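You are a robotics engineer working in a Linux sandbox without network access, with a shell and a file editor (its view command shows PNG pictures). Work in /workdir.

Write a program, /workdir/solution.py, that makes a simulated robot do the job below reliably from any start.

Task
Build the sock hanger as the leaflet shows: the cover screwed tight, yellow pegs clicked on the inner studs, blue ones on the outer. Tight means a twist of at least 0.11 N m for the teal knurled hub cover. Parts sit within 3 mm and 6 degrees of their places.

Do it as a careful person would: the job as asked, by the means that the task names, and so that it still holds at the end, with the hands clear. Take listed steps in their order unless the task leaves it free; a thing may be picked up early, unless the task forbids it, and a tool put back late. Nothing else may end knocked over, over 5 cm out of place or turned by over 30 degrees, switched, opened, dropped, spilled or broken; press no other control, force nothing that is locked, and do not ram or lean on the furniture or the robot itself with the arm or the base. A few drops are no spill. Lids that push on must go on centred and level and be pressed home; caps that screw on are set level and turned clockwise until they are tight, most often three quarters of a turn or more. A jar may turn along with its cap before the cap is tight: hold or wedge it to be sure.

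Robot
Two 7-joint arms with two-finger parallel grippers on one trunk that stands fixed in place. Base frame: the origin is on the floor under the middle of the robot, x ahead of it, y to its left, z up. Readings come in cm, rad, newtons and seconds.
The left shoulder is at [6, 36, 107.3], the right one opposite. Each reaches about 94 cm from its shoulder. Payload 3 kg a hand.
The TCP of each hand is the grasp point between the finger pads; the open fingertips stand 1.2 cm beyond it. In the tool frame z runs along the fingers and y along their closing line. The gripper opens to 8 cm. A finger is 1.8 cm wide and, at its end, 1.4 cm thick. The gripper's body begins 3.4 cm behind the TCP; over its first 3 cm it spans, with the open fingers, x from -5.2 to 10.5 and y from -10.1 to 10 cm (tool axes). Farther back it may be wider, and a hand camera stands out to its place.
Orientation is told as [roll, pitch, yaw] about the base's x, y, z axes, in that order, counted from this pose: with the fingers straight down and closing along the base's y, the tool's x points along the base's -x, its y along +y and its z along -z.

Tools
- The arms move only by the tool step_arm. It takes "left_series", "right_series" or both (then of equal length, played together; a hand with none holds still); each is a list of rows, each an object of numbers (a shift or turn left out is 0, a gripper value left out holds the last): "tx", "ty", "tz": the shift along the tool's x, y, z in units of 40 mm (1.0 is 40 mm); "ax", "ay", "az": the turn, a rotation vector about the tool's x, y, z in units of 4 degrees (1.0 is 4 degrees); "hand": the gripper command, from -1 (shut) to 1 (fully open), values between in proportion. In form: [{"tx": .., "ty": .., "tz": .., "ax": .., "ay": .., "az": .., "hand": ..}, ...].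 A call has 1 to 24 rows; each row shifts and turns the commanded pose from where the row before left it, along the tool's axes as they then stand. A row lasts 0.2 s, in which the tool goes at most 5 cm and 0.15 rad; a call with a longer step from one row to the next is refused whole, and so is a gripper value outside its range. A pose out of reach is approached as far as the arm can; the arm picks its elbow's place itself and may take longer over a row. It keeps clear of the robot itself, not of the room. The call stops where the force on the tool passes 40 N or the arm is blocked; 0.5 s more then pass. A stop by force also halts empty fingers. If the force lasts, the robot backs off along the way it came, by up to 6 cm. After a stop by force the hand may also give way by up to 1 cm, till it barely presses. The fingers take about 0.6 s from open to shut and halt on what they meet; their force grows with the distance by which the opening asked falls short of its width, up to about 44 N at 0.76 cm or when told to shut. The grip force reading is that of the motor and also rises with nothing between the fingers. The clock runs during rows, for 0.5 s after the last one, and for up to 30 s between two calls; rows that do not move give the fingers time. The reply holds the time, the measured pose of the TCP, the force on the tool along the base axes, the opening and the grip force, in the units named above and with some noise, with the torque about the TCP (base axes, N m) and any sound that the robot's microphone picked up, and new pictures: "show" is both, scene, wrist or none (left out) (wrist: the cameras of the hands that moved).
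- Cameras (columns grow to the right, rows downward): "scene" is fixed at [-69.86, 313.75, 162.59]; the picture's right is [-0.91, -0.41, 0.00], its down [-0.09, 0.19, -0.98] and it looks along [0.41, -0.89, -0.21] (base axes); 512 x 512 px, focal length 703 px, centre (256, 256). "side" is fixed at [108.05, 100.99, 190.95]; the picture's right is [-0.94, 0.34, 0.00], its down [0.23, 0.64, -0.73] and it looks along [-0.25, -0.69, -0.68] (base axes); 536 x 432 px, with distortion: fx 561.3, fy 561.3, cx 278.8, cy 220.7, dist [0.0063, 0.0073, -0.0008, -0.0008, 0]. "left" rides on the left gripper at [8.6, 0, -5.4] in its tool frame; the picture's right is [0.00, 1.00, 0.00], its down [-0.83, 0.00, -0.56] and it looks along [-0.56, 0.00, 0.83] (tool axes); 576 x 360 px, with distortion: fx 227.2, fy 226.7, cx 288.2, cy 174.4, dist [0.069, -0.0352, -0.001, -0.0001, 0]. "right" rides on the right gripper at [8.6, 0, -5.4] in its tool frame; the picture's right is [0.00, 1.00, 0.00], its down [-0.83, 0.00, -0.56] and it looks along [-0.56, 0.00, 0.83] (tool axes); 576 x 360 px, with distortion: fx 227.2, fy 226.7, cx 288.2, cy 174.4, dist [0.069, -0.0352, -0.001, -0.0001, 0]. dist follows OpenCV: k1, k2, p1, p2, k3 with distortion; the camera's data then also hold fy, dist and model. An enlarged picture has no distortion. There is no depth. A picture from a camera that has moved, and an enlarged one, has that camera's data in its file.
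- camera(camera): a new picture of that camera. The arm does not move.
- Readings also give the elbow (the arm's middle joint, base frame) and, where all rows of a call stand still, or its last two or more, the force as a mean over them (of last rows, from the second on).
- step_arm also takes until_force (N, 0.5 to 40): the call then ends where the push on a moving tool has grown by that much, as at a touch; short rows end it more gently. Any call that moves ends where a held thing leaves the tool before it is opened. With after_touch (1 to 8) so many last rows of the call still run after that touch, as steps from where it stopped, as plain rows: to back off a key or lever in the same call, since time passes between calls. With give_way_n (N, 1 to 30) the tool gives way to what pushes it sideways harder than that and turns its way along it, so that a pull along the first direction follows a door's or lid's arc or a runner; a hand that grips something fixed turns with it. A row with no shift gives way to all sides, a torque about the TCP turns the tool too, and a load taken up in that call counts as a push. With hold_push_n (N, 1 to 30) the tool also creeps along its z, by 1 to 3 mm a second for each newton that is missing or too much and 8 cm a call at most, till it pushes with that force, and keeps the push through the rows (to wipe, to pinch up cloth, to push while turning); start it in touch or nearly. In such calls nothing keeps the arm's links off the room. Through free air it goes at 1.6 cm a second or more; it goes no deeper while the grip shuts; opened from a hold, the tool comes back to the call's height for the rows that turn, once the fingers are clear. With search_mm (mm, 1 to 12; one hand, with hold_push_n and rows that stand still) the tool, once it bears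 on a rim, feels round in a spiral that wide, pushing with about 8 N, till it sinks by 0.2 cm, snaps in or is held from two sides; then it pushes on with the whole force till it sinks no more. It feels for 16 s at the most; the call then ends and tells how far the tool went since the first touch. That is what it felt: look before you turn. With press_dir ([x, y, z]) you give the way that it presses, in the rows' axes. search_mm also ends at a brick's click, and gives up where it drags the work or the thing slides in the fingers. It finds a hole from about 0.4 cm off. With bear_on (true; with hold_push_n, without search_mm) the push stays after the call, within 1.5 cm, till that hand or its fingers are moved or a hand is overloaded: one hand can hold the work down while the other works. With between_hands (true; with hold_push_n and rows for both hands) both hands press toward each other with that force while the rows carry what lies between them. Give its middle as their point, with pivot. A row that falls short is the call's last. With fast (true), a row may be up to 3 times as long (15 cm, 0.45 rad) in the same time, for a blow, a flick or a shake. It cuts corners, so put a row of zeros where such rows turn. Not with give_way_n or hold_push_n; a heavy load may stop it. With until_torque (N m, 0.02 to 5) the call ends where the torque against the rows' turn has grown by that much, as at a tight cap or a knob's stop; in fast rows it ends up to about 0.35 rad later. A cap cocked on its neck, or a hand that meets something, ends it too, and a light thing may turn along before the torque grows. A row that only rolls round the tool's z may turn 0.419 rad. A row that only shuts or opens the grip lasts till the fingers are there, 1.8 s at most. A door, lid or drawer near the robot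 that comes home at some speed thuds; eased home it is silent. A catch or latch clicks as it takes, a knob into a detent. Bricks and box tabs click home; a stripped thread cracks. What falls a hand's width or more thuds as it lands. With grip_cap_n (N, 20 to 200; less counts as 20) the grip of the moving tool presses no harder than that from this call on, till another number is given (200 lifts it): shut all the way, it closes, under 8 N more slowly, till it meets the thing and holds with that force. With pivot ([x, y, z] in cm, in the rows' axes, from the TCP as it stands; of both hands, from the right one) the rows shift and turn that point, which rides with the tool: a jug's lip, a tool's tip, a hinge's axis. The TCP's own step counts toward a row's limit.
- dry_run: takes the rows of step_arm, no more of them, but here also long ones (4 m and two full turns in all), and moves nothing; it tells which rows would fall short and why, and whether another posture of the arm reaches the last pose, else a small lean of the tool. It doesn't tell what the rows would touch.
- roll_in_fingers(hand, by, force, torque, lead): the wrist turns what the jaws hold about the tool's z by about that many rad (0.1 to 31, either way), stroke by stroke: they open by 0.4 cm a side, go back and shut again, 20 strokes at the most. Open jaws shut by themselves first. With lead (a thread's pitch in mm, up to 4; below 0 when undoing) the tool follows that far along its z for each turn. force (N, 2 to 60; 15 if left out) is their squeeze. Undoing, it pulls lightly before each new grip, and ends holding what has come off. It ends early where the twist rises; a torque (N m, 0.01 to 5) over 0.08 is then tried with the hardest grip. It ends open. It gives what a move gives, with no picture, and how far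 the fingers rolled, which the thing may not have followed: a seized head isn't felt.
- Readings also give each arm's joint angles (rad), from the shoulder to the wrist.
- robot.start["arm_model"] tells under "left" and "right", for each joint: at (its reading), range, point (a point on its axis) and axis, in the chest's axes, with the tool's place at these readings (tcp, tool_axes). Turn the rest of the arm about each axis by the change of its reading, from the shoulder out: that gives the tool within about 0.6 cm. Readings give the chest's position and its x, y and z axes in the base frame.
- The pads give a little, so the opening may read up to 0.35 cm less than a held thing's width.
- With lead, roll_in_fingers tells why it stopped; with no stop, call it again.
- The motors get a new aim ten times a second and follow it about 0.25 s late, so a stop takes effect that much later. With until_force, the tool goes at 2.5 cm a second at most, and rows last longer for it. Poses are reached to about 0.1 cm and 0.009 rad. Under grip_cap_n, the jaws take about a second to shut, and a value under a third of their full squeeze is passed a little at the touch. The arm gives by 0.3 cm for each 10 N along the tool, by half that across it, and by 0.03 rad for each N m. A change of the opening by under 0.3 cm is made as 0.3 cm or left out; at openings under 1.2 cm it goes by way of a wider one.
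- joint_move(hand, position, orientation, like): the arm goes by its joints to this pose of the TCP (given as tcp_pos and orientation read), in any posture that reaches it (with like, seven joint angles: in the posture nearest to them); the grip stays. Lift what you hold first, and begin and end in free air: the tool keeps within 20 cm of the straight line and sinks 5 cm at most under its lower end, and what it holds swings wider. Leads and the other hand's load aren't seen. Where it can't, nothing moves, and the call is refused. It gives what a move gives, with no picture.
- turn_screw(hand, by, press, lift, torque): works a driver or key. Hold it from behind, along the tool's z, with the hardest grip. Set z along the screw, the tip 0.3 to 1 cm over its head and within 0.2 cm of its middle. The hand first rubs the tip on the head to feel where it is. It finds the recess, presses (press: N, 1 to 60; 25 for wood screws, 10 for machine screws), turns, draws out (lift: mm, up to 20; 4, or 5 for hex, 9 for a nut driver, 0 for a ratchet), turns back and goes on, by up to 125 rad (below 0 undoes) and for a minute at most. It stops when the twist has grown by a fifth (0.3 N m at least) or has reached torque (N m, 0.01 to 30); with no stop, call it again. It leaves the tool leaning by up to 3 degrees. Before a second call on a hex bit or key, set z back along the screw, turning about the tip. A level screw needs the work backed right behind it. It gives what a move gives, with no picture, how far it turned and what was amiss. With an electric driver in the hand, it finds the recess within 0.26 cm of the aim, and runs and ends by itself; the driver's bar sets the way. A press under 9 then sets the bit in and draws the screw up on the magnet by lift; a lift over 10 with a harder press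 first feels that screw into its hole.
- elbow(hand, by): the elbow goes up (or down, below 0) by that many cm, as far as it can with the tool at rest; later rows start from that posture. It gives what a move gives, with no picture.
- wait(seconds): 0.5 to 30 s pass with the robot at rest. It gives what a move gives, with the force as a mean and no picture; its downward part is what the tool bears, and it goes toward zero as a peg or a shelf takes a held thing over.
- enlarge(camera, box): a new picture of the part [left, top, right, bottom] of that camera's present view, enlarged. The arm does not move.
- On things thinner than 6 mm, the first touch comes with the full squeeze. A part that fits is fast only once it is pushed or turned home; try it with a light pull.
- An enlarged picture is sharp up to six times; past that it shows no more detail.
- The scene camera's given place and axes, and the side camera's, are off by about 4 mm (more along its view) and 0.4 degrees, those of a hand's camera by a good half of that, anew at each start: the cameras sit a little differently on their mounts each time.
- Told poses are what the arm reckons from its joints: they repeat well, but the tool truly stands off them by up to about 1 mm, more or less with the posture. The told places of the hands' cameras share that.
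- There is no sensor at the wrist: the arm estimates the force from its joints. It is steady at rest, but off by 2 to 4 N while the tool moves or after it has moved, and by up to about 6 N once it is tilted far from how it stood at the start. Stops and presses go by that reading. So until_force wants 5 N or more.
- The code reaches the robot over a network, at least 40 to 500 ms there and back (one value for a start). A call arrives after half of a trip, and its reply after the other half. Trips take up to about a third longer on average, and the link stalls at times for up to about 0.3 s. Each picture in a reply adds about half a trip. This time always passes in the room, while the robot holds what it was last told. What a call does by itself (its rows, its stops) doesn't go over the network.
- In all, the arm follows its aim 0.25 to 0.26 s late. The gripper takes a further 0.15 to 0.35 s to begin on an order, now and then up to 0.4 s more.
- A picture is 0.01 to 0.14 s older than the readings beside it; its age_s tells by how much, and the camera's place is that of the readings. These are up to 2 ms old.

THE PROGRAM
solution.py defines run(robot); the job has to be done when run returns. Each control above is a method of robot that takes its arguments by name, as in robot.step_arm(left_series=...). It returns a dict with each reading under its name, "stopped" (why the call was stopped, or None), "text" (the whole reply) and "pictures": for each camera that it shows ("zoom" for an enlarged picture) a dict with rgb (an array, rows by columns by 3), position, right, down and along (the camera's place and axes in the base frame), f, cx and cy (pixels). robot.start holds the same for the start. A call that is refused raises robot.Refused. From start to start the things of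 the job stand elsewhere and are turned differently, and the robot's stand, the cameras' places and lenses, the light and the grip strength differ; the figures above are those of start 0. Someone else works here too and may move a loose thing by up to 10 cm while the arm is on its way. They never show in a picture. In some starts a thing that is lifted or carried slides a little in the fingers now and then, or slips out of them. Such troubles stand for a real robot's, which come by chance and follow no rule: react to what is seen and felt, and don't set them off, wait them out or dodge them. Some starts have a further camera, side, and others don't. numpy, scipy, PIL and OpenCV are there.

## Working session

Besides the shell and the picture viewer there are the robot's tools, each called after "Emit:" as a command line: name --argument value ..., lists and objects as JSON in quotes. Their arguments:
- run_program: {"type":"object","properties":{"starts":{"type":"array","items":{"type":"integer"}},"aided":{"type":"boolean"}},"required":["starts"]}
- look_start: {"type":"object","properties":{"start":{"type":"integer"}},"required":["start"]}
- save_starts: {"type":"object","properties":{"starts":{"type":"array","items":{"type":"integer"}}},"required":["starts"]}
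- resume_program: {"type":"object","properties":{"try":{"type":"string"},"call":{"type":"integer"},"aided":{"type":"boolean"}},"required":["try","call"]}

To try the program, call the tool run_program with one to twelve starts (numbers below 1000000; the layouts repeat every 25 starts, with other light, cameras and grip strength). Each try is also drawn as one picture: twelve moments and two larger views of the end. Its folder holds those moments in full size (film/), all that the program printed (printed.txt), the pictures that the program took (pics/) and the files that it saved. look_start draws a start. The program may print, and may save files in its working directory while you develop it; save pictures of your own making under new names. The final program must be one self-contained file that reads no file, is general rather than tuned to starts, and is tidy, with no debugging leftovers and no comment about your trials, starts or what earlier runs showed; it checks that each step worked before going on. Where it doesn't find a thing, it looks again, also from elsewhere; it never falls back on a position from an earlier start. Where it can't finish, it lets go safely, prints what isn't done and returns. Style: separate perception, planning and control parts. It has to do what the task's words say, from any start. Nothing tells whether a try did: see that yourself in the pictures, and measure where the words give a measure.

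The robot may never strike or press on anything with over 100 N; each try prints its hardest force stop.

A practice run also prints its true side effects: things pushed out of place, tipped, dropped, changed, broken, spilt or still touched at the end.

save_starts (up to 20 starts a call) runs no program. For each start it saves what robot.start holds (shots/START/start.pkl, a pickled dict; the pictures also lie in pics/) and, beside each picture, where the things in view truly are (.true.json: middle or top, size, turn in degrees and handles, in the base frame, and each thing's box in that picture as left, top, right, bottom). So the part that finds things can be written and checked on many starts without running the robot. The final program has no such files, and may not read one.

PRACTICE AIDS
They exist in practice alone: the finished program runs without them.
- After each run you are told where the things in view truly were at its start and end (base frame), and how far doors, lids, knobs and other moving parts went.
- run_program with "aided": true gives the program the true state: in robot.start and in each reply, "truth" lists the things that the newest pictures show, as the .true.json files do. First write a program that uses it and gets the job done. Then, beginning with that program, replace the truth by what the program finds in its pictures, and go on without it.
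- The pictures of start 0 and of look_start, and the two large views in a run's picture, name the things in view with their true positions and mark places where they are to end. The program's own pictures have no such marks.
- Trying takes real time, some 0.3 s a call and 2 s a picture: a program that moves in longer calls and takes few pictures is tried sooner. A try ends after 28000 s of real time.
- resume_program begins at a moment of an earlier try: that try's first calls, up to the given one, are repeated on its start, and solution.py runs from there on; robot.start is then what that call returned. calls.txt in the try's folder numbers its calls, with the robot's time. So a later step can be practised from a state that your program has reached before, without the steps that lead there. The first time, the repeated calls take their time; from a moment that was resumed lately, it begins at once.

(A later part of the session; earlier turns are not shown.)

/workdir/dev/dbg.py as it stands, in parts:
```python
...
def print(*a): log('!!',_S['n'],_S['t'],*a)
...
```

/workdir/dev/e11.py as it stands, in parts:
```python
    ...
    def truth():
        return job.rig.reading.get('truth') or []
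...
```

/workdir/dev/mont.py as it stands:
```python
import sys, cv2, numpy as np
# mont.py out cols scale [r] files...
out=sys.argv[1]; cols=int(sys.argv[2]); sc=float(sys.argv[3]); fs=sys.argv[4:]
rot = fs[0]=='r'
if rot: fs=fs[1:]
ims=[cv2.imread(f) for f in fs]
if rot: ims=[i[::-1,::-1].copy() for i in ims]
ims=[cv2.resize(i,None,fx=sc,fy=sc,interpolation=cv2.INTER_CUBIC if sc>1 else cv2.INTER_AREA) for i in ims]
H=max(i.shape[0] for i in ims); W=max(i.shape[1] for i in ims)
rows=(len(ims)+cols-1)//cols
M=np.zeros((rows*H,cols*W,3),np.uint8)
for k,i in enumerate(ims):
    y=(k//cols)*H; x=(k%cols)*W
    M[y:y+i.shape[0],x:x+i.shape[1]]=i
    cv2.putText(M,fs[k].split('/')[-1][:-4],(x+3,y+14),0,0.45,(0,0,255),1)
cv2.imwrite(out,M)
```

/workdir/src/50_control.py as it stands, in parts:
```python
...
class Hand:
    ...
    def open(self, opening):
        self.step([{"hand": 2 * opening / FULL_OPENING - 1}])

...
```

```bash
cd /workdir && grep -vE "^    [0-9]+ t=|TRUTH" runs/026_start420/log.txt | cut -c1-220 | grep -nE "DROP|!!|SCAN|shove|make_room" | head -60; ls runs/026_start420 | grep -E "pkl" | head -80 | tr '\n' ' '
```

```text
36:  DROP 54 arm row 2 [61.83 12.93 79.45]
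37:!! 55 111.2 Looking the table over again: the arm part is not in the jaws.
47:  SCAN 74 s=0.46 n=586 a[ 88. -62.   0.] -> a[ 90. -66. 180.](z74.6 up[ 0.   -0.99 -0.16]) low -0.2
83:!! 137 None Looking the table over again: the arm part does not sit in its place.
91:  SCAN 154 s=0.89 n=766 a[ 59.3  11.3 152.5] -> a[ 59.5  11.5 149.4](z76.2 up[0.12 0.19 0.97]) low 0.4
93:  SCAN 161 s=0.86 n=614 a[ 53.6  15.9 124.1] -> a[ 53.9  15.6 -56.3] low 0.02
226:  DROP 412 blue row 14 [62.43  9.31 87.35]
227:!! 413 710.0 Looking the table over again: the blue part is not in the jaws.
237:  SCAN 432 s=0.26 n=666 b[64.8  5.   0. ] -> b[65.9  4.8 26.5](z76.7 up[ 0.91  0.24 -0.35]) low 1.01
239:  SCAN 441 s=0.25 n=584 b[64.8 10.7  0. ] -> b[  64.7    6.  -151.5](z77.0 up[0.81 0.46 0.36]) low 1.2
262:  DROP 480 blue row 2 [ 77.13 -15.63  82.11]
263:!! 481 852.4 Looking the table over again: the blue part is not in the jaws.
273:  SCAN 500 s=0.82 n=555 b[ 74.1 -17.3   0. ] -> b[ 74.6 -17.5 -34. ](z75.8 up[-1.   -0.   -0.07]) low 0.82
275:  SCAN 507 s=0.28 n=817 b[64.7  4.9  0. ] -> b[  65.1    5.4 -170.3](z79.3 up[-0.91 -0.05 -0.4 ]) low 3.55
277:  SCAN 515 s=0.25 n=624 b[64.6 10.7  0. ] -> b[ 64.8   7.5 147.8](z78.2 up[-0.85  0.47  0.25]) low 2.56
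284:!! 520 None Looking the table over again: the blue part is not where it was.
292:  SCAN 550 s=0.27 n=732 b[64.4  5.5  0. ] -> b[66.2  3.6 46.9](z77.2 up[-0.88  0.47 -0.01]) low 1.9
294:  SCAN 557 s=0.80 n=575 b[ 72.6 -18.3   0. ] -> b[ 72.6 -18.7 -96.9](z78.1 up[-0.16  0.09  0.98]) low 0.77
296:  SCAN 565 s=0.31 n=611 b[64.5 11.5  0. ] -> b[ 64.6   5.8 166.4](z78.2 up[-0.28  0.88  0.39]) low 2.32
302:  DROP 573 blue row 5 [ 62.04 -21.18  79.61]
303:!! 574 1098.4 Looking the table over again: the right hand did not get to where it was sent.
314:  SCAN 624 s=0.26 n=754 b[64.5  5.6  0. ] -> b[65.2  4.2 77. ](z77.4 up[0.87 0.3  0.38]) low 1.5
316:  SCAN 633 s=0.24 n=637 b[64.5 11.3  0. ] -> b[  64.6    5.7 -175.3](z77.7 up[0.79 0.61 0.08]) low 2.34
333:  DROP 660 blue row 1 [ 67.42 -26.72  81.88]
334:!! 661 1273.4 Looking the table over again: the blue part is not in the jaws.
344:  SCAN 706 s=0.28 n=742 b[64.5  5.6  0. ] -> b[  65.6    4.2 -173.2](z77.7 up[-0.87  0.3   0.4 ]) low 1.8
346:  SCAN 713 s=0.85 n=497 b[ 64.8 -33.2   0. ] -> b[ 65.  -33.2 -90.4] low -0.03
348:  SCAN 721 s=0.27 n=691 b[64.5 11.3  0. ] -> b[ 65.4   8.  108.4](z79.0 up[-0.88  0.22  0.42]) low 2.99
364:!! 748 1452.8 Looking the table over again: the fingers met something over the hub part.
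372:  SCAN 765 s=0.29 n=597 b[64.7  4.9  0. ] -> b[65.8  3.6 19.1](z76.3 up[ 0.86  0.27 -0.44]) low 0.31
374:  SCAN 774 s=0.25 n=614 b[64.6 10.7  0. ] -> b[ 64.8   6.8 148.5](z78.2 up[-0.81  0.49  0.31]) low 2.48
381:!! 777 1529.9 Looking the table over again: the fingers met something over the hub part.
389:  SCAN 808 s=0.28 n=701 b[64.5  5.5  0. ] -> b[64.8  4.2 14.9](z77.2 up[ 0.94  0.25 -0.25]) low 1.84
391:  SCAN 817 s=0.34 n=657 b[64.6 11.3  0. ] -> b[ 65.    7.7 131.8](z78.9 up[-0.79  0.47  0.39]) low 3.02
398:!! 823 1642.6 Looking the table over again: the fingers met something over the hub part.
406:  SCAN 866 s=0.30 n=766 b[64.5  5.5  0. ] -> b[65.   4.6 -0.9](z78.0 up[-0.9   0.32  0.3 ]) low 2.28
408:  SCAN 875 s=0.25 n=769 b[64.5 11.3  0. ] -> b[ 64.4   7.  177.7](z77.6 up[ 0.57  0.78 -0.27]) low 2.0
437:!! 916 None Looking the table over again: no blue part is to be seen.
445:  SCAN 933 s=0.22 n=775 b[67.1  5.4  0. ] -> b[66.5  3.9 77.3](z78.2 up[-0.78  0.45  0.43]) low 2.13
447:  SCAN 942 s=0.32 n=351 b[65.7 10.8  0. ] -> b[67.3  5.6 -9.3](z76.6 up[ 0.19  0.98 -0.09]) low 1.58
449:!! 942 None Looking the table over again: no blue part is to be seen.
457:  SCAN 973 s=0.32 n=574 b[67.   5.3  0. ] -> b[69.5  2.1 94.3](z76.7 up[-0.73  0.41 -0.55]) low 0.33
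459:  SCAN 982 s=0.35 n=101 b[66.1 10.7  0. ] -> b[ 66.9   5.6 123.4](z75.6 up[-0.94 -0.15 -0.3 ]) low 0.16
461:!! 982 None Looking the table over again: no blue part is to be seen.
469:  SCAN 1025 s=0.39 n=691 b[67.   5.3  0. ] -> b[69.5  1.8 70. ](z77.2 up[-0.97  0.2  -0.14]) low 1.99
471:  SCAN 1034 s=0.31 n=504 b[65.9 10.6  0. ] -> b[ 67.7   5.5 172.9](z77.4 up[-0.97  0.25  0.01]) low 2.1
473:!! 1034 None Looking the table over again: no blue part is to be seen.
481:  SCAN 1078 s=0.29 n=709 b[67.   5.3  0. ] -> b[67.6  4.   8.6](z77.9 up[-0.95 -0.01  0.3 ]) low 2.25
483:  SCAN 1087 s=0.28 n=587 b[66.1 10.6  0. ] -> b[68.2  5.1 18.9](z79.0 up[-0.95 -0.28  0.13]) low 3.55
485:!! 1087 None Looking the table over again: no blue part is to be seen.
493:  SCAN 1131 s=0.27 n=540 b[67.   5.2  0. ] -> b[ 68.8   2.5 144.6](z76.4 up[-0.84 -0.    0.55]) low 0.01
495:  SCAN 1140 s=0.34 n=630 b[66.1 10.6  0. ] -> b[68.7  6.  42.3](z78.6 up[-0.74  0.5  -0.45]) low 2.53
497:!! 1140 None Looking the table over again: no blue part is to be seen.
505:  SCAN 1184 s=0.28 n=625 b[67.   5.2  0. ] -> b[ 68.3   3.5 -48.7](z76.3 up[-0.92 -0.24  0.32]) low 0.6
507:  SCAN 1193 s=0.27 n=436 b[66.  10.6  0. ] -> b[ 67.4   5.5 178.7](z77.1 up[-0.85  0.52 -0.02]) low 1.84
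509:!! 1193 None Looking the table over again: no blue part is to be seen.
517:  SCAN 1237 s=0.28 n=602 b[67.   5.3  0. ] -> b[69.1  2.3 99.1](z77.1 up[-0.75  0.35 -0.56]) low 0.76
519:  SCAN 1246 s=0.30 n=727 b[66.1 10.7  0. ] -> b[68.3  6.9 21. ](z78.9 up[-0.82  0.56 -0.12]) low 3.69
521:!! 1246 None Looking the table over again: no blue part is to be seen.
529:  SCAN 1289 s=0.27 n=703 b[67.   5.3  0. ] -> b[  69.2    3.2 -175.2](z76.7 up[-0.96  0.12  0.26]) low 1.1
bench0197.pkl scan0074.pkl scan0154.pkl scan0161.pkl scan0432.pkl scan0441.pkl scan0500.pkl scan0507.pkl scan0515.pkl scan0550.pkl scan0557.pkl scan0565.pkl scan0624.pkl scan0633.pkl scan0706.pkl scan0713.pkl scan0721.pkl scan0765.pkl scan0774.pkl scan0808.pkl scan0817.pkl scan0866.pkl scan0875.pkl scan0933.pkl scan0942.pkl scan0973.pkl scan0982.pkl scan1025.pkl scan1034.pkl scan1078.pkl scan1087.pkl scan1131.pkl scan1140.pkl scan1184.pkl scan1193.pkl scan1237.pkl scan1246.pkl scan1289.pkl scan1298.pkl scan1342.pkl scan1351.pkl scan1395.pkl scan1404.pkl scan1448.pkl scan1457.pkl survey0010.pkl survey0039.pkl survey0067.pkl survey0147.pkl survey0425.pkl survey0493.pkl survey0543.pkl survey0617.pkl survey0699.pkl survey0758.pkl survey0801.pkl survey0859.pkl survey0926.pkl survey0966.pkl survey1018.pkl survey1071.pkl survey1124.pkl survey1177.pkl survey1230.pkl survey1282.pkl survey1335.pkl survey1388.pkl survey1441.pkl 
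```

```bash
cd /workdir && python3 dev/mont.py /tmp/m.png 3 0.6 runs/026_start420/ov0432_scan0.jpg runs/026_start420/ov0432_scan1.jpg runs/026_start420/ov0432_scan2.jpg runs/026_start420/ov0933_scan0.jpg runs/026_start420/ov0933_scan1.jpg runs/026_start420/ov0933_scan2.jpg; cat src/30_view.py src/35_fit.py
```

```text
# ============================================================================
# Perception
# ============================================================================

GAMMA = 2.0


def even_tones(light):
    """Light on a scale on which edges in shadow count as much as bright ones."""
    return 22 * np.sqrt(255 * light ** (1 / GAMMA) + 8.0)


class View:
    """One picture with its camera; `mount` corrects the told place and axes of the camera."""

    def __init__(self, picture, mount=np.zeros(6), blockers=()):
        self.rgb = np.ascontiguousarray(picture["rgb"])
        self.told = frame(picture["position"], np.array([picture[k] for k in ("right", "down", "along")]).T)
        self.focal = np.array([picture["f"], picture.get("fy", picture["f"])], float)
        self.centre = np.array([picture["cx"], picture["cy"]], float) - 0.5
        self.dist = np.array(picture["dist"], float) if "dist" in picture else None
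        self.size = np.array(self.rgb.shape[1::-1])
        self.blockers = list(blockers)
        self.light = cv2.GaussianBlur((self.rgb.astype(np.float32) / 255) ** GAMMA, (0, 0), 0.8)
        self.remount(mount)

    def remount(self, mount):
        self.pose = self.told @ twist_frame(mount)
        self.position = self.pose[:3, 3]

    def tints(self):
        """The same picture in pure colours, free of shading and shadows."""
        view, tones = copy.copy(self), self.light ** (1 / GAMMA) + 0.02
        view.light = (1.5 * tones / tones.sum(2, keepdims=True)) ** GAMMA
        return view

    def local(self, points):
        return (points - self.position) @ self.pose[:3, :3]

    def project(self, points):
        local = self.local(np.asarray(points, float))
        depth = np.maximum(local[..., 2], 0.5)
        x, y = local[..., 0] / depth, local[..., 1] / depth
        if self.dist is not None:
            k1, k2, p1, p2, k3 = self.dist
            r2 = np.minimum(x * x + y * y, 2.4)
            gain = 1 + r2 * (k1 + r2 * (k2 + r2 * k3))
            x, y = (x * gain + 2 * p1 * x * y + p2 * (r2 + 2 * x * x),
                    y * gain + p1 * (r2 + 2 * y * y) + 2 * p2 * x * y)
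        return np.stack([x, y], -1) * self.focal + self.centre

    def covers(self, points, border=4):
        pixels = self.project(points)
        return (self.local(points)[..., 2] > 1) & ((pixels > border) & (pixels < self.size - 1 - border)).all(-1)

    def scale(self, point):
        """Pixels per cm at that point."""
        return self.focal[0] / max(self.local(np.asarray(point, float))[2], 1.0)

    def sample(self, pixels, image=None):
        """Colours at an (n, m, 2) array of pixels."""
        pixels = pixels.astype(np.float32)
        return cv2.remap(self.light if image is None else image, pixels[..., 0], pixels[..., 1],
                         cv2.INTER_LINEAR, borderMode=cv2.BORDER_REPLICATE)


def edge_normals(view, pose, points, tangents):
    """Pixels of own-frame points, and the unit vectors across and along their edges."""
    pixels = view.project(apply(pose, points))
    along = view.project(apply(pose, points + 0.01 * tangents)) - pixels
    along /= np.linalg.norm(along, axis=1, keepdims=True) + 1e-9
    return pixels, along[:, ::-1] * (1, -1), along


def find_edges(view, pixels, across, along, reach):
    """For each pixel the offset to the best image edge within reach, and that edge's strength."""
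    span = int(math.ceil(reach * 1.5)) + 4
    steps = np.arange(-span, span + 1)
    line = pixels[:, None] + steps[None, :, None] * across[:, None]
    light = sum(view.sample(line + k * along[:, None]) for k in (-2.5, -1.25, 0, 1.25, 2.5)) / 5
    rows = np.arange(len(pixels))
    strength, slope = (np.linalg.norm(p[:, 2:] - p[:, :-2], axis=2) / 2 for p in (even_tones(light), light))
    middle = strength[:, 2:-2]
    peak = (middle >= strength[:, 1:-3]) & (middle >= strength[:, 3:-1])
    merit = np.where(peak, middle, 0) * np.exp(-(steps[3:-3] / reach) ** 2)
    best = merit.argmax(1) + 2
    found = np.where(merit.max(1) > 0, strength[rows, best], 0.0)
    best += slope[rows[:, None], best[:, None] + (-1, 0, 1)].argmax(1) - 1
    left, middle, right = (slope[rows, best + k] for k in (-1, 0, 1))
    fine = np.clip(0.5 * (left - right) / np.minimum(left - 2 * middle + right, -1e-7), -0.5, 0.5)
    return steps[best + 1] + fine, found


class Fit:
    """A fitted pose; `support` is the share of the part's visible edges that the picture confirms."""

    def __init__(self, pose, support, count):
        self.pose, self.support, self.count = pose, support, count


ON_TABLE = (2.0, 2.0, 0.03, 0.0, 0.0, 0.3)
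ROUND = (2.0, 2.0, 0.03, 0.0, 0.0, 0.0)
STAGES = (0.3, 0.2, 0.12, 0.07, 0.04, 0.03)


def match_edges(shape, pose, view, reach, blockers=()):
    """Own-frame edge points with their pixels, normals, offsets to the image edges and weights."""
    points, tangents = shape.trace(view, pose, blockers, spacing=4.0)[2:]
    if len(points) == 0:
        return None
    pixels, across, along = edge_normals(view, pose, points, tangents)
    reach = max(reach * view.scale(apply(pose, points.mean(0))), 1.6)
    offset, strength = find_edges(view, pixels, across, along, reach)
    return points, pixels, across, offset, np.clip((strength - 1.5) / 6, 0, 1), reach


def robust_step(slopes, offsets, weights, widths, drift, sigma):
    """The parameter step that best explains the offsets, under a Gaussian prior."""
    step = np.zeros(len(sigma))
    for _ in range(5):
        weight = weights / (1 + ((offsets - slopes @ step) / widths) ** 2) ** 2 / (20 + 10 * widths ** 2)
        step = np.linalg.solve(slopes.T @ (slopes * weight[:, None]) + np.diag(sigma ** -2.0),
                               slopes.T @ (weight * offsets) - drift / sigma ** 2)
    return step


def fit_pose(shape, start, views, sigma=ON_TABLE, stages=STAGES, blockers=(), basis=np.eye(4)):
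    """Refines a pose on image edges; sigma is the freedom along and about the axes of a basis in the part's frame."""
    sigma = np.array(sigma, float)
    free = np.flatnonzero(sigma)
    twist = np.zeros(6)

    def moved(change):
        return start @ basis @ twist_frame(change) @ inverse(basis)

    for reach in stages:
        rows = []
        for view in views:
            found = match_edges(shape, moved(twist), view, reach, blockers)
            if found:
                points, pixels, across, offset, weight, width = found
                slopes = [((view.project(apply(moved(twist + 1e-4 * np.eye(6)[k]), points)) - pixels) * across).sum(1)
                          for k in free]
                rows.append((np.array(slopes).T / 1e-4, offset, weight, np.full(len(offset), 0.5 * width)))
        if not rows:
            return Fit(start, 0.0, 0)
        twist[free] += robust_step(*map(np.concatenate, zip(*rows)), twist[free], sigma[free])
    return rate_pose(shape, moved(twist), views, blockers)


def rate_pose(shape, pose, views, blockers=()):
    hits = []
    for view in views:
        found = match_edges(shape, pose, view, 0.12, blockers)
        if found:
            hits.append(found[4] * (np.abs(found[3]) < max(0.4 * found[5], 1.0)))
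    hits = np.concatenate(hits) if hits else np.zeros(0)
    return Fit(pose, float(hits.mean()) if len(hits) else 0.0, len(hits))


def edge_scores(shape, start, view, changes, step, blockers):
    """How well the picture's edges bear out the part at each of some small changes of its pose."""
    points, tangents = shape.trace(view, start, blockers, spacing=6.0)[2:]
    if len(points) < 10:
        return np.zeros(len(changes))
    pick = np.linspace(0, len(points) - 1, min(len(points), 300)).astype(int)
    points, tangents = points[pick], tangents[pick]
    across = edge_normals(view, start, points, tangents)[1].astype(np.float32)
    blur = max(0.5 * step * view.scale(apply(start, points.mean(0))), 0.7)
    image = cv2.GaussianBlur(even_tones(view.light), (0, 0), blur)
    slope_u, slope_v = (cv2.Sobel(image, cv2.CV_32F, a, b) * (blur / 8) for a, b in ((1, 0), (0, 1)))
    scores = []
    for poses in np.array_split(start @ changes, 1 + len(changes) // 500):
        pixels = view.project(points @ poses[:, :3, :3].transpose(0, 2, 1) + poses[:, None, :3, 3])
        du, dv = view.sample(pixels, slope_u), view.sample(pixels, slope_v)
        square = np.linalg.norm(du * across[:, :1] + dv * across[:, 1:], axis=2)
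        skew = np.linalg.norm(du * across[:, 1:] - dv * across[:, :1], axis=2)
        scores.append((np.maximum(square - skew, 0) / (square + 10)).mean(1))
    return np.concatenate(scores)


def search_pose(shape, start, views, spans, step, blockers=(), basis=np.eye(4), lever=5.0):
    """The best pose on a grid round the start; spans are half widths along and about the axes of the basis."""
    twists = grid(*(np.linspace(-span, span, 2 * math.ceil(span * (1 if k < 3 else lever) / step) + 1)
                    for k, span in enumerate(spans)))
    changes = basis @ np.array([twist_frame(twist) for twist in twists]) @ inverse(basis)
    scores = sum(edge_scores(shape, start, view, changes, step, blockers) for view in views)
    return start @ changes[(scores - 1e-6 * np.abs(twists).sum(1)).argmax()]


def fit_mount(shape, poses, views, mount):
    """The camera's error on its mount, and the part's pose, from several views of one resting part."""
    count = len(views)
    sigma = np.array([0.3] * 3 + [0.004] * 3 + [3.0, 3.0, 3.0, 0.5] + [0.03] * (3 * count))
    start = poses[0]
    state = np.concatenate([mount, np.zeros(4 + 3 * count)])

    def arrange(values, k):
        views[k].remount(values[:6])
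        return shifted(start @ flat_frame(*values[6:10]), *values[10 + 3 * k:13 + 3 * k])

    for stage, reach in enumerate((0.06, 0.08, 0.06, 0.04, 0.03, 0.03)):
        rows = []
        for k, view in enumerate(views):
            pose = arrange(state, k)
            points, pixels, across, offset, weight, width = match_edges(shape, pose if stage else poses[k], view, reach)
            target = pixels + offset[:, None] * across
            pixels = view.project(apply(pose, points))
            slopes = []
            for nudge in 1e-4 * np.eye(len(state)):
                nudged = apply(arrange(state + nudge, k), points)
                slopes.append(((view.project(nudged) - pixels) * across).sum(1) / 1e-4)
            rows.append((np.array(slopes).T, ((target - pixels) * across).sum(1), weight,
                         np.full(len(offset), 0.5 * width if stage else 15.0)))
        state += robust_step(*map(np.concatenate, zip(*rows)), state, sigma)
    for view in views:
        view.remount(state[:6])
    return state[:6], start @ flat_frame(*state[6:10])
```

View /tmp/m.png

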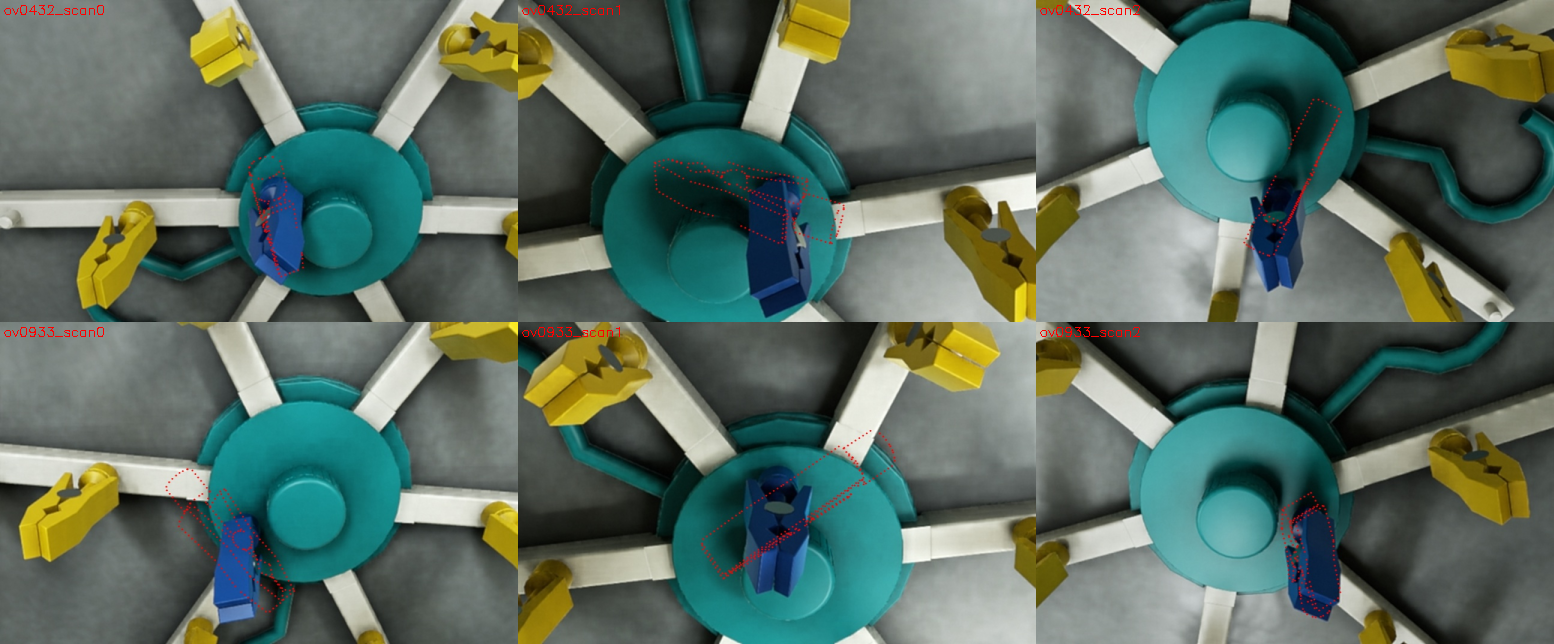

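```bash
cd /workdir && cat src/40_survey.py
```

```text
HUES = {"wood": (12, 34, 0.5), "yellow": (36, 62, 0.5), "teal": (168, 203, 0.25), "blue": (208, 245, 0.4)}

# Maps of the table top: rows run along x, columns along y.
MAP_CORNER, MAP_CELL, MAP_SIZE = np.array([42.0, -62.0]), 0.2, (320, 620)
MAP_POINTS = MAP_CORNER + MAP_CELL * np.indices(MAP_SIZE).transpose(1, 2, 0)


def map_value(layer, points):
    cells = np.clip(((points[..., :2] - MAP_CORNER) / MAP_CELL).round().astype(int), 0, np.array(MAP_SIZE) - 1)
    return layer[cells[..., 0], cells[..., 1]]


def map_paint(layer, outline, value):
    cv2.fillConvexPoly(layer, ((outline - MAP_CORNER) / MAP_CELL).round().astype(np.int32)[:, ::-1], value)


def map_level(z, stride=1):
    points = MAP_POINTS[::stride, ::stride]
    return np.dstack([points, np.full(points.shape[:2], z)])


def map_peak(layer):
    return MAP_POINTS[np.unravel_index(layer.argmax(), layer.shape)]


def map_disc(diameter):
    return cv2.getStructuringElement(cv2.MORPH_ELLIPSE, (int(diameter / MAP_CELL) | 1,) * 2)


def map_blobs(mask):
    """The points of each connected patch, the largest first."""
    count, labels = cv2.connectedComponents(mask.astype(np.uint8))
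    return sorted((MAP_POINTS[labels == k] for k in range(1, count)), key=len, reverse=True)


def silhouette(view, things, margin):
    """The pixels that (shape, pose) pairs cover, widened by `margin` pixels."""
    mask = np.zeros(view.rgb.shape[:2], np.uint8)
    for shape, pose in things:
        for piece in shape.pieces:
            points = apply(pose, piece)
            points = points[view.local(points)[:, 2] > 0.5]
            if len(points) > 2:
                cv2.fillConvexPoly(mask, cv2.convexHull(view.project(points).round().astype(np.int32)), 1)
    return cv2.dilate(mask, np.ones((2 * margin + 1,) * 2, np.uint8)) > 0


def colour_layers(view):
    """Pictures of where each of the parts' colours shows, balanced on the grey of the table."""
    rgb = 255 * view.light ** (1 / GAMMA)
    pale = np.ptp(rgb, axis=2) < 0.3 * rgb.max(2)
    grey = np.median(rgb[pale & (rgb.max(2) > 35)], axis=0) if pale.mean() > 0.1 else np.full(3, 90.0)
    hue, saturation, value = cv2.split(cv2.cvtColor((rgb / grey).astype(np.float32), cv2.COLOR_RGB2HSV))
    layers = {name: (hue > low) & (hue < high) & (saturation > least) & (value > 0.15)
              for name, (low, high, least) in HUES.items()}
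    layers["grey"] = (saturation < 0.13) & (value > 0.4)
    layers["white"] = np.log(np.clip((rgb / grey).min(2), 0.6, 4.0))
    layers["open"] = ~silhouette(view, view.blockers, 6)
    return {name: layer.astype(np.float32) for name, layer in layers.items()}


def pale_layer(layers, scale):
    """Where something as narrow as an arm is lighter than its surroundings; `scale` is in pixels per cm."""
    kernel = np.ones((int(3.4 * scale) | 1,) * 2, np.uint8)
    return (cv2.morphologyEx(layers["white"], cv2.MORPH_TOPHAT, kernel) > 0.25).astype(np.float32)


class Evidence:
    """What pictures say for and against a part of one kind at any point, the known things set apart."""

    def __init__(self, views, layers, kind, known, spot):
        self.views, self.depths = views, []
        alike = [thing for thing in known if COLOURS[thing.kind] == COLOURS[kind]]
        others = [thing for thing in known if thing not in alike and thing.kind != "board"]
        for view, layer in zip(views, layers):
            margin = math.ceil(0.3 * view.focal[0] / np.linalg.norm(view.position - spot))
            taken = silhouette(view, placed(alike), margin)
            shown = (layer[COLOURS[kind]] > 0.5) & ~taken
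            disc = cv2.getStructuringElement(cv2.MORPH_ELLIPSE, (4 * margin + 1,) * 2)
            shown = cv2.morphologyEx(shown.astype(np.uint8), cv2.MORPH_CLOSE, disc) > 0
            moot = (taken | silhouette(view, placed(others), 1)) & ~shown
            inside, outside = (cv2.distanceTransform(mask.astype(np.uint8), cv2.DIST_L2, 5)
                               for mask in (shown | moot, ~shown))
            self.depths.append((inside - outside) * (layer["open"] * ~moot))

    def at(self, points):
        """For each picture: how deep (cm) each of an (n, m) array of points lies within the part's colour."""
        return np.array([np.clip(view.sample(view.project(points), depth) * view.local(points)[..., 2] / view.focal[0],
                                 -0.5, 0.6) * view.covers(points) for view, depth in zip(self.views, self.depths)])


class Survey:
    """Pictures from above, merged into maps of the table top."""

    def __init__(self, views, table=None):
        self.views = views
        self.layers = [colour_layers(view) for view in views]
        self.table = self.measure_table() if table is None else table
        for view, layers in zip(views, self.layers):
            layers["pale"] = pale_layer(layers, view.focal[0] / (view.position[2] - self.table))
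        self.top = self.find_top()
        self.backdrop = self.find_backdrop()
        inside = np.zeros(MAP_SIZE, np.uint8)
        map_paint(inside, self.top + (-6, 0), 1)
        self.field = (inside > 0) & (self.backdrop == 0)

    def stack(self, name, z, stride=1):
        """One layer of every picture laid on the level z, and where each picture shows that level."""
        points = map_level(z, stride)
        values, seen = [], []
        for view, layers in zip(self.views, self.layers):
            pixels = view.project(points)
            values.append(view.sample(pixels, layers[name]))
            seen.append(view.sample(pixels, layers["open"]) * view.covers(points))
        return np.array(values), np.array(seen, np.float32)

    def merged(self, name, height):
        """The layer at a height over the table; pictures from straight above count most."""
        values, seen = self.stack(name, self.table + height)
        for weight, view in zip(seen, self.views):
            slant = ((MAP_POINTS - view.position[:2]) ** 2).sum(2) / (view.position[2] - self.table) ** 2
            weight /= (1 + slant) ** 4
        return (values * seen).sum(0) / (seen.sum(0) + 1e-6)

    def share(self, name, bodies):
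        """For each row of points the share that shows the colour, over all pictures that hold it."""
        shown, seen = 0.0, 1e-6
        for view, layers in zip(self.views, self.layers):
            pixels = view.project(bodies)
            weight = view.sample(pixels, layers["open"]) * view.covers(bodies)
            shown, seen = shown + (view.sample(pixels, layers[name]) * weight).sum(1), seen + weight.sum(1)
        return shown / seen

    def nearest_views(self, point, count=2):
        views = [view for view in self.views if view.covers(point, 30)]
        return sorted(views, key=lambda view: np.linalg.norm(view.position - point))[:count]

    def measure_table(self):
        """The level at which the teal parts of all pictures fall on each other."""
        def agreement(z):
            values, seen = self.stack("teal", z + 0.7, stride=2)
            shared = (values * seen).sum(0)
            return (shared ** 2 - ((values * seen) ** 2).sum(0)).sum() / ((shared * (seen.sum(0) - 1)).sum() + 1)

        coarse = max(np.arange(62.0, 88.0), key=agreement)
        return max(coarse + np.arange(-0.8, 0.9, 0.2), key=agreement)

    def find_top(self):
        """The outline of the table top: its near edge, and as far as its grey goes to both sides."""
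        grey = self.merged("grey", 0)
        ys = np.arange(-45.0, 45.0, 0.5)

        def contrast(edge):
            line = np.stack([edge[0] + edge[1] * ys, ys], 1)
            return sum(np.sign(d) * map_value(grey, line + (d, 0)).mean() for d in (-2.0, -1.0, -0.3, 0.3, 1.0, 2.0))

        x, slope = max(itertools.product(np.arange(45.0, 66.0, 0.2), np.arange(-0.12, 0.121, 0.01)), key=contrast)
        rows = (MAP_POINTS[:, 0, 0] > x + 3) & (MAP_POINTS[:, 0, 0] < x + 25)
        ys = MAP_POINTS[0, grey[rows].mean(0) > 0.6, 1]
        far = MAP_POINTS[-1, 0, 0]
        return hull_of([(x + slope * y + ahead, y) for y in (ys.min(), ys.max()) for ahead in (0, far - x)])

    def find_backdrop(self):
        """Heights of what stands along the far side, taken as a steep ramp: the white leaflet, and all beyond reach."""
        white = cv2.morphologyEx(np.clip(self.merged("white", 0), 0, 0.45), cv2.MORPH_CLOSE, map_disc(4.0))
        beyond = np.cumsum(white[::-1] - 0.24, axis=0)[::-1]
        ys, far = MAP_POINTS[0, :, 1], MAP_POINTS[-1, 0, 0]
        mask, best = (MAP_POINTS[..., 0] > far - 3).astype(np.uint8), (0.0, None)
        for x, slope in itertools.product(np.arange(85.0, far, 0.3), np.arange(-0.5, 0.51, 0.02)):
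            foot = np.stack([x + slope * ys, ys], 1)
            sums = np.cumsum(map_value(beyond, foot))
            last = (sums - np.minimum.accumulate(sums)).argmax()
            first = sums[:last + 1].argmin()
            if sums[last] - sums[first] > best[0]:
                best = (sums[last] - sums[first], foot[[first, last]])
        if best[0]:
            map_paint(mask, hull_of(np.vstack([best[1], best[1] + ((20, -8), (20, 8))])), 1)
        return np.minimum(1.5 * MAP_CELL * cv2.distanceTransform(cv2.dilate(mask, map_disc(2.0)), cv2.DIST_L2, 5), 30)

    def teal(self):
        return (self.merged("teal", 0.6) * self.field).astype(np.float32)

    def hub(self):
        """The pose of the teal disc that has a hook, or None."""
        teal = cv2.GaussianBlur(self.teal(), (0, 0), 1.0)
        discs = cv2.filter2D(teal, -1, map_disc(2 * HUB_RADIUS) / map_disc(2 * HUB_RADIUS).sum(dtype=np.float32))
        inner = discs > 0.8 * cv2.dilate(discs, map_disc(8.0))
        centres = MAP_POINTS[::2, ::2][(inner & (discs > 0.45))[::2, ::2]]
        line = np.vstack([np.linspace(a, b, 2 + int(math.dist(a, b)))[1:] for a, b in zip(HOOK_LINE, HOOK_LINE[1:])])
        side = np.cross(np.gradient(line, axis=0), UP)
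        side *= 1.1 / np.linalg.norm(side, axis=1, keepdims=True)
        best = (0.25, None)
        for yaw in np.radians(np.arange(0, 360, 2.0)) if len(centres) else ():
            on, left, right = (map_value(teal, centres[:, None] + apply(flat_frame(0, 0, 0, yaw), points)[:, :2])
                               for points in (line, line + side, line - side))
            score = (on - np.maximum(left, right)).mean(1) * map_value(discs, centres)
            if score.max() > best[0]:
                best = (score.max(), flat_frame(*centres[score.argmax()], self.table, yaw))
        return best[1]

    def cover(self, hub):
        """The pose that the loose cover has if it lies flat; it is taken to lie on the hub if no other teal shows."""
        teal = self.teal()
        disc = map_disc(2 * COVER_RADIUS) / map_disc(2 * COVER_RADIUS).sum(dtype=np.float32)
        beside = teal * (np.linalg.norm(MAP_POINTS - hub[:2, 3], axis=2) > HUB_RADIUS + 0.5)
        whole, extra = (cv2.filter2D(layer, -1, disc) for layer in (teal, beside))
        centre = map_peak(whole + 0.5 * extra - (extra < 0.08) * (1 + 0.02 * np.linalg.norm(MAP_POINTS - hub[:2, 3], axis=2))
                          - (whole < 0.6) * 2)
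        pose = flat_frame(*centre, self.table, 0)
        return fit_pose(COVER, pose, self.nearest_views(pose[:3, 3]), ROUND).pose

    def bars(self, count, spared=()):
        """Up to `count` white bars of an arm's size, as arm poses; `spared` outlines are left out."""
        white = self.merged("white", 1.2)
        ridge = np.clip(cv2.morphologyEx(white, cv2.MORPH_TOPHAT, map_disc(3.4)) / 0.45, 0, 1).astype(np.float32)
        ridge *= self.field
        for outline in spared:
            map_paint(ridge, outline, 0)
        offsets = (np.indices((75, 75)).transpose(1, 2, 0) - 37) * MAP_CELL
        angles = np.radians(np.arange(0, 180, 3.0))
        scores = []
        for angle in angles:
            along, across = np.abs(offsets @ heading(angle)), np.abs(offsets @ heading(angle + math.pi / 2))
            core, flank = (along < 6.9) & (across < 0.6), (along < 6.9) & (across > 1.1) & (across < 1.7)
            scores.append(cv2.filter2D(ridge, -1, (core / core.sum() - 0.7 * flank / flank.sum()).astype(np.float32)))
        scores, bars = np.array(scores), []
        while scores.max() > 0.45 and len(bars) < count:
            k, *cell = np.unravel_index(scores.argmax(), scores.shape)
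            middle, angle = MAP_POINTS[tuple(cell)], angles[k]
            offset = MAP_POINTS - middle
            taken = (np.abs(offset @ heading(angle)) < 9) & (np.abs(offset @ heading(angle + math.pi / 2)) < 1.2)
            for j in np.flatnonzero(np.abs(wrap(angles - angle, math.pi)) < 0.35):
                scores[j][taken] = 0
            if depth_in(self.top, middle) > -1:
                bars.append(self.arm_on_bar(white, middle, angle))
        return bars

    def arm_on_bar(self, white, middle, angle):
        """The arm's pose, its hole being the darker of the bar's two ends."""
        poses = [flat_frame(*middle, self.table, angle + turn) @ frame((-ARM_MIDDLE, 0, 0)) for turn in (0, math.pi)]
        pose = fit_pose(ARM, poses[0], self.nearest_views(np.append(middle, self.table)), basis=frame((ARM_MIDDLE, 0, 0))).pose
        poses = [pose, pose @ flat_frame(2 * ARM_MIDDLE, 0, 0, math.pi)]
        hole = [(x, y, 0) for x in (-0.2, 0, 0.2) for y in (-0.15, 0.15)]
        return min(poses, key=lambda pose: map_value(white, apply(pose, hole)).mean())

    def board(self):
        """The pose of the wooden board that the pegs stand on, or None."""
        values, seen = self.stack("wood", self.table + BOARD_TOP)
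        wood = cv2.morphologyEx(((values * seen).max(0) > 0.6).astype(np.uint8), cv2.MORPH_OPEN, map_disc(0.8))
        for points in map_blobs(cv2.morphologyEx(wood * self.field, cv2.MORPH_CLOSE, map_disc(2.4))):
            centre, size, angle = cv2.minAreaRect(points.astype(np.float32))
            if min(size) > 1.5 * BOARD_HALF[1] and max(size) < 2.6 * BOARD_HALF[0]:
                pose = flat_frame(*centre, self.table, math.radians(angle + 90 * (size[0] < size[1])))
                views = self.nearest_views(pose[:3, 3])
                pose = fit_pose(BOARD, pose, [view.tints() for view in views], stages=(0.6,) + STAGES).pose
                return fit_pose(BOARD, pose, views, stages=STAGES[1:]).pose
        return None

    def showing(self, thing):
        """The share of an arm, a peg or the cover that shows its colour at or close to its place."""
        if thing.kind == "arm":
            body = grid(np.arange(0.8, ARM_END, 1.0), (-0.2, 0.2), [0.9])
        elif thing.kind == "cover":
            body = ring(COVER_RADIUS - 0.5, 0.2)
        else:
            body = grid((-0.45, 0.45), (-0.3, 0.3), (2.4, 3.0, 4.2, 5.0, 5.8))
        shifts = grid(np.arange(-0.6, 0.7, 0.2), np.arange(-0.6, 0.7, 0.2), [0.0])
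        return self.share(COLOURS[thing.kind], shifts[:, None] + apply(thing.pose, body)).max()

    def standing_peg(self, pose):
        """The peg that stands near this pose, or None."""
        peg = max((Thing(colour, pose) for colour in STUDS), key=self.showing)
        return peg if self.showing(peg) > 0.68 else None

    def patches(self, colour, count, known):
        """Up to `count` places on the table where a peg's colour shows that the known things do not account for."""
        evidence = Evidence(self.views, self.layers, colour, known, np.append(self.views[0].position[:2], self.table))
        score = np.max([evidence.at(map_level(self.table + z, 2)).sum(0) for z in (0.7, 1.4, 2.2, 3.0, 4.4)], axis=0)
        score = cv2.GaussianBlur(np.maximum(score, 0) * self.field[::2, ::2], (0, 0), 1.0)
        points, poses = MAP_POINTS[::2, ::2], []
        while score.max() > 0.15 and len(poses) < count:
            near = np.linalg.norm(points - points[np.unravel_index(score.argmax(), score.shape)], axis=2) < PEG_TOP - 1
            poses.append(flat_frame(*np.average(points[near], axis=0, weights=score[near]), self.table, 0))
            score[near] = 0
        return poses


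class Scan:
    """Close pictures from several sides of a part that may lie anyhow."""

    def __init__(self, views, hunch, known, table):
        self.views, self.hunch, self.known, self.table = views, hunch, known, table
        self.blockers = placed(thing for thing in known if thing.kind != "board"
                               and np.linalg.norm(thing.middle - hunch.middle) < 18)

    def spine(self):
        """The line of the part's length that accounts for most of its colour in the pictures, as a frame."""
        spot = np.append(self.hunch.middle[:2], self.table)
        layers = [colour_layers(view) for view in self.views]
        for view, layer in zip(self.views, layers):
            layer["pale"] = pale_layer(layer, view.scale(spot))
        evidence = Evidence(self.views, layers, self.hunch.kind, self.known, spot)
        line = np.linspace(-1, 1, 11)[:, None] * (SPINES[self.hunch.kind][1] - 0.3, 0, 0)
        pitches = np.arange(0, 0.35, 0.1) if self.hunch.kind == "arm" else np.linspace(0, math.pi / 2, 11)
        centres = spot + grid(np.arange(-3.6, 3.7, 0.3), np.arange(-3.6, 3.7, 0.3), np.arange(0.6, 5.0, 0.3))
        centres = centres[np.argsort(-evidence.at(centres[:, None] + line[3:8] * 0.2).mean((0, 2)))[:300]]
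        rays = np.array([(spot - view.position) / math.dist(spot, view.position) for view in self.views])
        best = (-np.inf, None)
        for yaw, pitch in itertools.product(np.radians(np.arange(0, 360, 5)), pitches):
            axes = rotation((0, 0, yaw)) @ rotation((0, pitch, 0))
            points = centres[:, None] + line @ axes.T
            lengths = np.linalg.norm(np.cross(rays, axes[:, 0]), axis=1) + 0.2
            score = lengths @ evidence.at(points).mean(2) - np.maximum(self.table + 0.45 - points[:, -1, 2], 0)
            if score.max() > best[0]:
                best = (score.max(), frame(centres[score.argmax()], axes))
        return best[1]

    def refine(self, pose):
        """Searches and fits a long part near a pose."""
        shape, own = self.hunch.shape, SPINES[self.hunch.kind][0]
        lever = SPINES[self.hunch.kind][1]
        sigma = (0.6, 0.4, 0.4, 0.3, 0.1, 0.1)
        for spans in ((1.0, 0.4, 0.4, 0, 0, 0), (0, 0.2, 0.4, 0, 0.6 / lever, 0.4 / lever)):
            pose = search_pose(shape, pose, self.views, spans, 0.2, self.blockers, own, lever)
        pose = fit_pose(shape, pose, self.views, sigma, (0.35, 0.25, 0.15), self.blockers, own).pose
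        pose = search_pose(shape, pose, self.views, (1.5, 0.15, 0.15, 0.15, 0, 0), 0.15, self.blockers, own, lever=1)
        return fit_pose(shape, pose, self.views, sigma, STAGES[1:], self.blockers, own)

    def fit_long_part(self):
        """Tries both ways round and every roll about the spine, and goes on from the best fits."""
        own, spine = SPINES[self.hunch.kind][0], self.spine()
        rolls = np.radians(np.arange(-90, 91 if self.hunch.kind == "arm" else 90, 30))
        fits = [self.refine(spine @ flat_frame(0, 0, 0, turn) @ roll_frame(roll) @ inverse(own))
                for turn, roll in itertools.product((0, math.pi), rolls)]
        for _ in range(2):
            fits += [self.refine(fit.pose) for fit in sorted(fits, key=lambda fit: -fit.support)[:2]]
        return fits

    def fit_cover(self):
        """Tries the heights at which it can lie."""
        for height in (0.0, 0.5, 1.0, 1.5, 2.0):
            pose = flat_frame(*self.hunch.pose[:2, 3], self.table + height, 0)
            pose = search_pose(COVER, pose, self.views, (2.4, 2.4, 0, 0, 0, 0), 0.3, self.blockers)
            yield fit_pose(COVER, pose, self.views, (1, 1, 1, 0.2, 0.2, 0), (0.6, 0.45) + STAGES, self.blockers)

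    def fit(self):
        """The fit that the pictures confirm best."""
        return max(self.fit_cover() if self.hunch.kind == "cover" else self.fit_long_part(), key=lambda fit: fit.support)
```

```bash
cd /workdir && cat dev/t12.py; python3 - <<'E'
import json
for l in open('/workdir/runs/026_start420/truth.jsonl'):
    d=json.loads(l)
    if d['n'] in (432,433,431,430,933):
        for t in d['truth']:
            if 'blue' in t['name'] and abs(t['centre'][1]-7)<8: print(d['n'],t)
E
grep -vE "^    [0-9]+ t=|TRUTH" runs/026_start418/log.txt | cut -c1-220 | sed -n 112,136p;  grep -vE "^    [0-9]+ t=|TRUTH" runs/026_start418/log.txt | cut -c1-220 | sed -n 680,735p
```

```text
"""offline Scan test on scan*.pkl: python3 dev/t12.py files..."""
import sys,glob,pickle,time,types
src=''.join(open(f).read() for f in sorted(glob.glob('/workdir/src/*.py')))
S=types.ModuleType('S'); exec(compile(src,'S','exec'),S.__dict__)
import numpy as np, cv2, math
np.set_printoptions(precision=2,suppress=True,linewidth=200)
def load(f):
    d=pickle.load(open(f,'rb')); views=[]
    for v in d['views']:
        p=np.array(v['pose']); rgb=cv2.imdecode(np.frombuffer(v['rgb'],np.uint8),1)
        view=S.View(dict(rgb=rgb,position=p[:3,3],right=p[:3,0],down=p[:3,1],along=p[:3,2],f=v['f'],cx=v['c'][0],cy=v['c'][1]))
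        view.tool=np.array(v['tool']); view.blockers=[(S.Shape(screens=S.gripper_pieces(8.0)),view.tool)]; views.append(view)
    return S.Scan(views,S.Thing(*d['hunch']),[S.Thing(*k) for k in d['known']],d['table'])
def desc(t): return f"{t.kind} mid{t.middle} up{t.pose[2,:3]} yaw {math.degrees(S.yaw_of(t.pose)):.0f}"
def draw(sc,pose,out):
    ims=[]
    for v in sc.views:
        im=v.rgb[...,::-1].copy()
        for u in v.project(S.apply(pose,sc.hunch.shape.trace(v,pose,sc.blockers,spacing=4)[2])): cv2.circle(im,tuple(u.round().astype(int)),1,(0,0,255),-1)
        ims.append(im)
    cv2.imwrite(out,np.hstack(ims))
if __name__=='__main__':
    verbose='-v' in sys.argv
    for f in [a for a in sys.argv[1:] if a!='-v']:
        sc=load(f); t=time.time()
        if verbose and sc.hunch.kind!='cover':
            sp=sc.spine(); print('  spine',sp[:3,3],sp[:3,0])
            for fit in sc.fit_long_part(): print('    ',round(fit.support,2),fit.count,desc(S.Thing(sc.hunch.kind,fit.pose)))
        fit=sc.fit(); print(f.split('/')[-2],f.split('/')[-1],round(fit.support,2),fit.count,desc(S.Thing(sc.hunch.kind,fit.pose)),f'{time.time()-t:.1f}s',flush=True)
933 {'name': 'blue hanger peg', 'centre': [52.3, 6.0, 78.6], 'size': [2.1, 1.3, 6.4], 'yaw': 5.0, 'tilt': 0, 'foot_top_z': [75.4, 81.8]}
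> turn_cover 196 t=None (1.2, 24.0, 0.24) (0.3, 18.0, 0.7)
  COVER 198 s=0.87 [65.23  8.86 75.29] h 1.419
  COVER 210 s=0.85 [65.27  9.17 75.38] h 1.51
  HANGER 210 hub [ 65.27   9.17  73.87 -47.45] skews [3.  3.8 3.7 4.2 4.2 2.8] s [0.64 0.88 0.85 0.85 0.89 0.87 0.88]
> fit_peg 210 t=None yellow
> take 210 t=None 
  FIT 212 rest peg s=0.94 n=510 at=[ 74.22 -11.38  74.74  76.76] d=[ 0.08 -0.16  0.01 -0.17  0.01  0.16]
  TOOK yellow right spoke 5 grip [0.   0.   4.7  1.57 0.   1.65] tool [2.91 0.  ] goal [62.9   0.7  75.27 75.39] up 1.0 cost 0.05
  DROP 215 yellow row 1 [69.67 -6.58 81.91]
!! 216 389.7 Looking the table over again: the yellow part is not in the jaws.
> recover 216 t=389.7
> unload 216 t=389.7 right
> set_down 216 t=389.7 right
> take_stock 218 t=392.0
  READ 4 True
  STOCK table 73.93 hub [ 65.22   9.05  73.93 -47.17] board [ 77.82 -19.81  73.93  76.58] edge 52.0 backdrop 93.6 filled 7
    loose b[ 81.4 -28.4  76.6] y[ 76.1 -27.1  76.6] b[ 70.7 -25.8  76.6] y[ 82.6 -23.5  76.6] b[ 77.2 -22.2  76.6] y[ 71.9 -21.   76.6] y[ 83.7 -18.7  76.6] y[ 78.4 -17.4  76.6] b[ 73.  -16.1  76.6]
    hunches y[ 77.6 -11.3   0. ] b[ 86.7 -15.1   0. ] b[ 81.4 -13.7   0. ]
> examine 228 t=None yellow
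  SCAN 235 s=0.85 n=864 y[ 77.6 -11.3   0. ] -> y[ 77.7 -11.4  94.6](z75.3 up[ 0.01  1.   -0.01]) low 0.7
> examine 235 t=None blue
  SCAN 242 s=0.87 n=779 b[ 86.7 -15.1   0. ] -> b[ 88.4 -15.4  56.7](z75.1 up[-0.06  0.98 -0.17]) low -0.0
> examine 242 t=None blue
  SCAN 249 s=0.82 n=818 b[ 81.4 -13.7   0. ] -> b[ 82.6 -14.3  62.5](z75.3 up[-0.  1.  0.]) low 0.75
> set_aside 249 t=None blue
  FIT 792 rest peg s=0.91 n=501 at=[58.98 -4.12 75.4  66.45] d=[ 0.01 -0.04  0.09  0.9   0.08  0.55]
  SEAT 792 blue [ 0.01 -0.04  0.09  0.9   0.08  0.55]
> set_aside 792 t=None blue
> take 792 t=None 
  NOPLAN
> fit_peg 792 t=None blue
> take 792 t=None 
  NOPLAN
> fetch 792 t=None 
> set_aside 792 t=None blue
> take 792 t=None 
  NOPLAN
> shove 792 t=None blue
  FIT 794 rest peg s=0.89 n=545 at=[ 85.76 -13.66  75.59  57.34] d=[ 0.03  0.01  0.01  0.03 -0.09  0.63]
> examine 796 t=1511.2 blue
  SCAN 803 s=0.83 n=763 b[ 90.  -17.1  57.3](z75.1 up[-0.06  0.98 -0.16]) -> b[ 89.5 -18.   46. ](z74.5 up[-0.01  1.   -0.01]) low -0.05
> set_aside 803 t=None blue
> take 803 t=None 
  NOPLAN
> fit_peg 803 t=None blue
> take 803 t=None 
  NOPLAN
> fetch 803 t=None 
> set_aside 803 t=None blue
> take 803 t=None 
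  NOPLAN
> make_room 803 t=None blue
> shove 803 t=None blue
  FIT 805 rest peg s=0.94 n=447 at=[ 87.23 -15.75  74.6   45.83] d=[ 0.01  0.05  0.   -0.02 -0.04 -0.15]
> examine 807 t=1539.3 blue
  SCAN 814 s=0.72 n=731 b[ 91.2 -16.3  45.8](z74.6 up[-0.01  1.   -0.01]) -> b[ 93.1 -15.1  31.8](z74.5 up[ 0.01  1.   -0.  ]) low -0.06
> set_aside 814 t=None blue
> take 814 t=None 
  NOPLAN
> fit_peg 814 t=None blue
> take 814 t=None 
  NOPLAN
> fetch 814 t=None 
> set_aside 814 t=None blue
> take 814 t=None 
  NOPLAN
> shove 814 t=None blue
> make_room 814 t=None blue
!! 814 None Looking the table over again: a part cannot be taken where it lies.
> recover 814 t=None
> take_stock 814 t=None
  READ 4 True
  STOCK table 73.93 hub [ 65.07   9.04  73.93 -56.94] board [ 77.58 -19.9   73.93  75.96] edge 52.0 backdrop 93.6 filled 18
    loose b[ 93.1 -15.1  31.8](z74.6 up[ 0.01  1.   -0.  ])
    hunches 
> set_aside 825 t=None blue
> take 825 t=None 
  NOPLAN
> fit_peg 825 t=None blue
> take 825 t=None 
  NOPLAN
```

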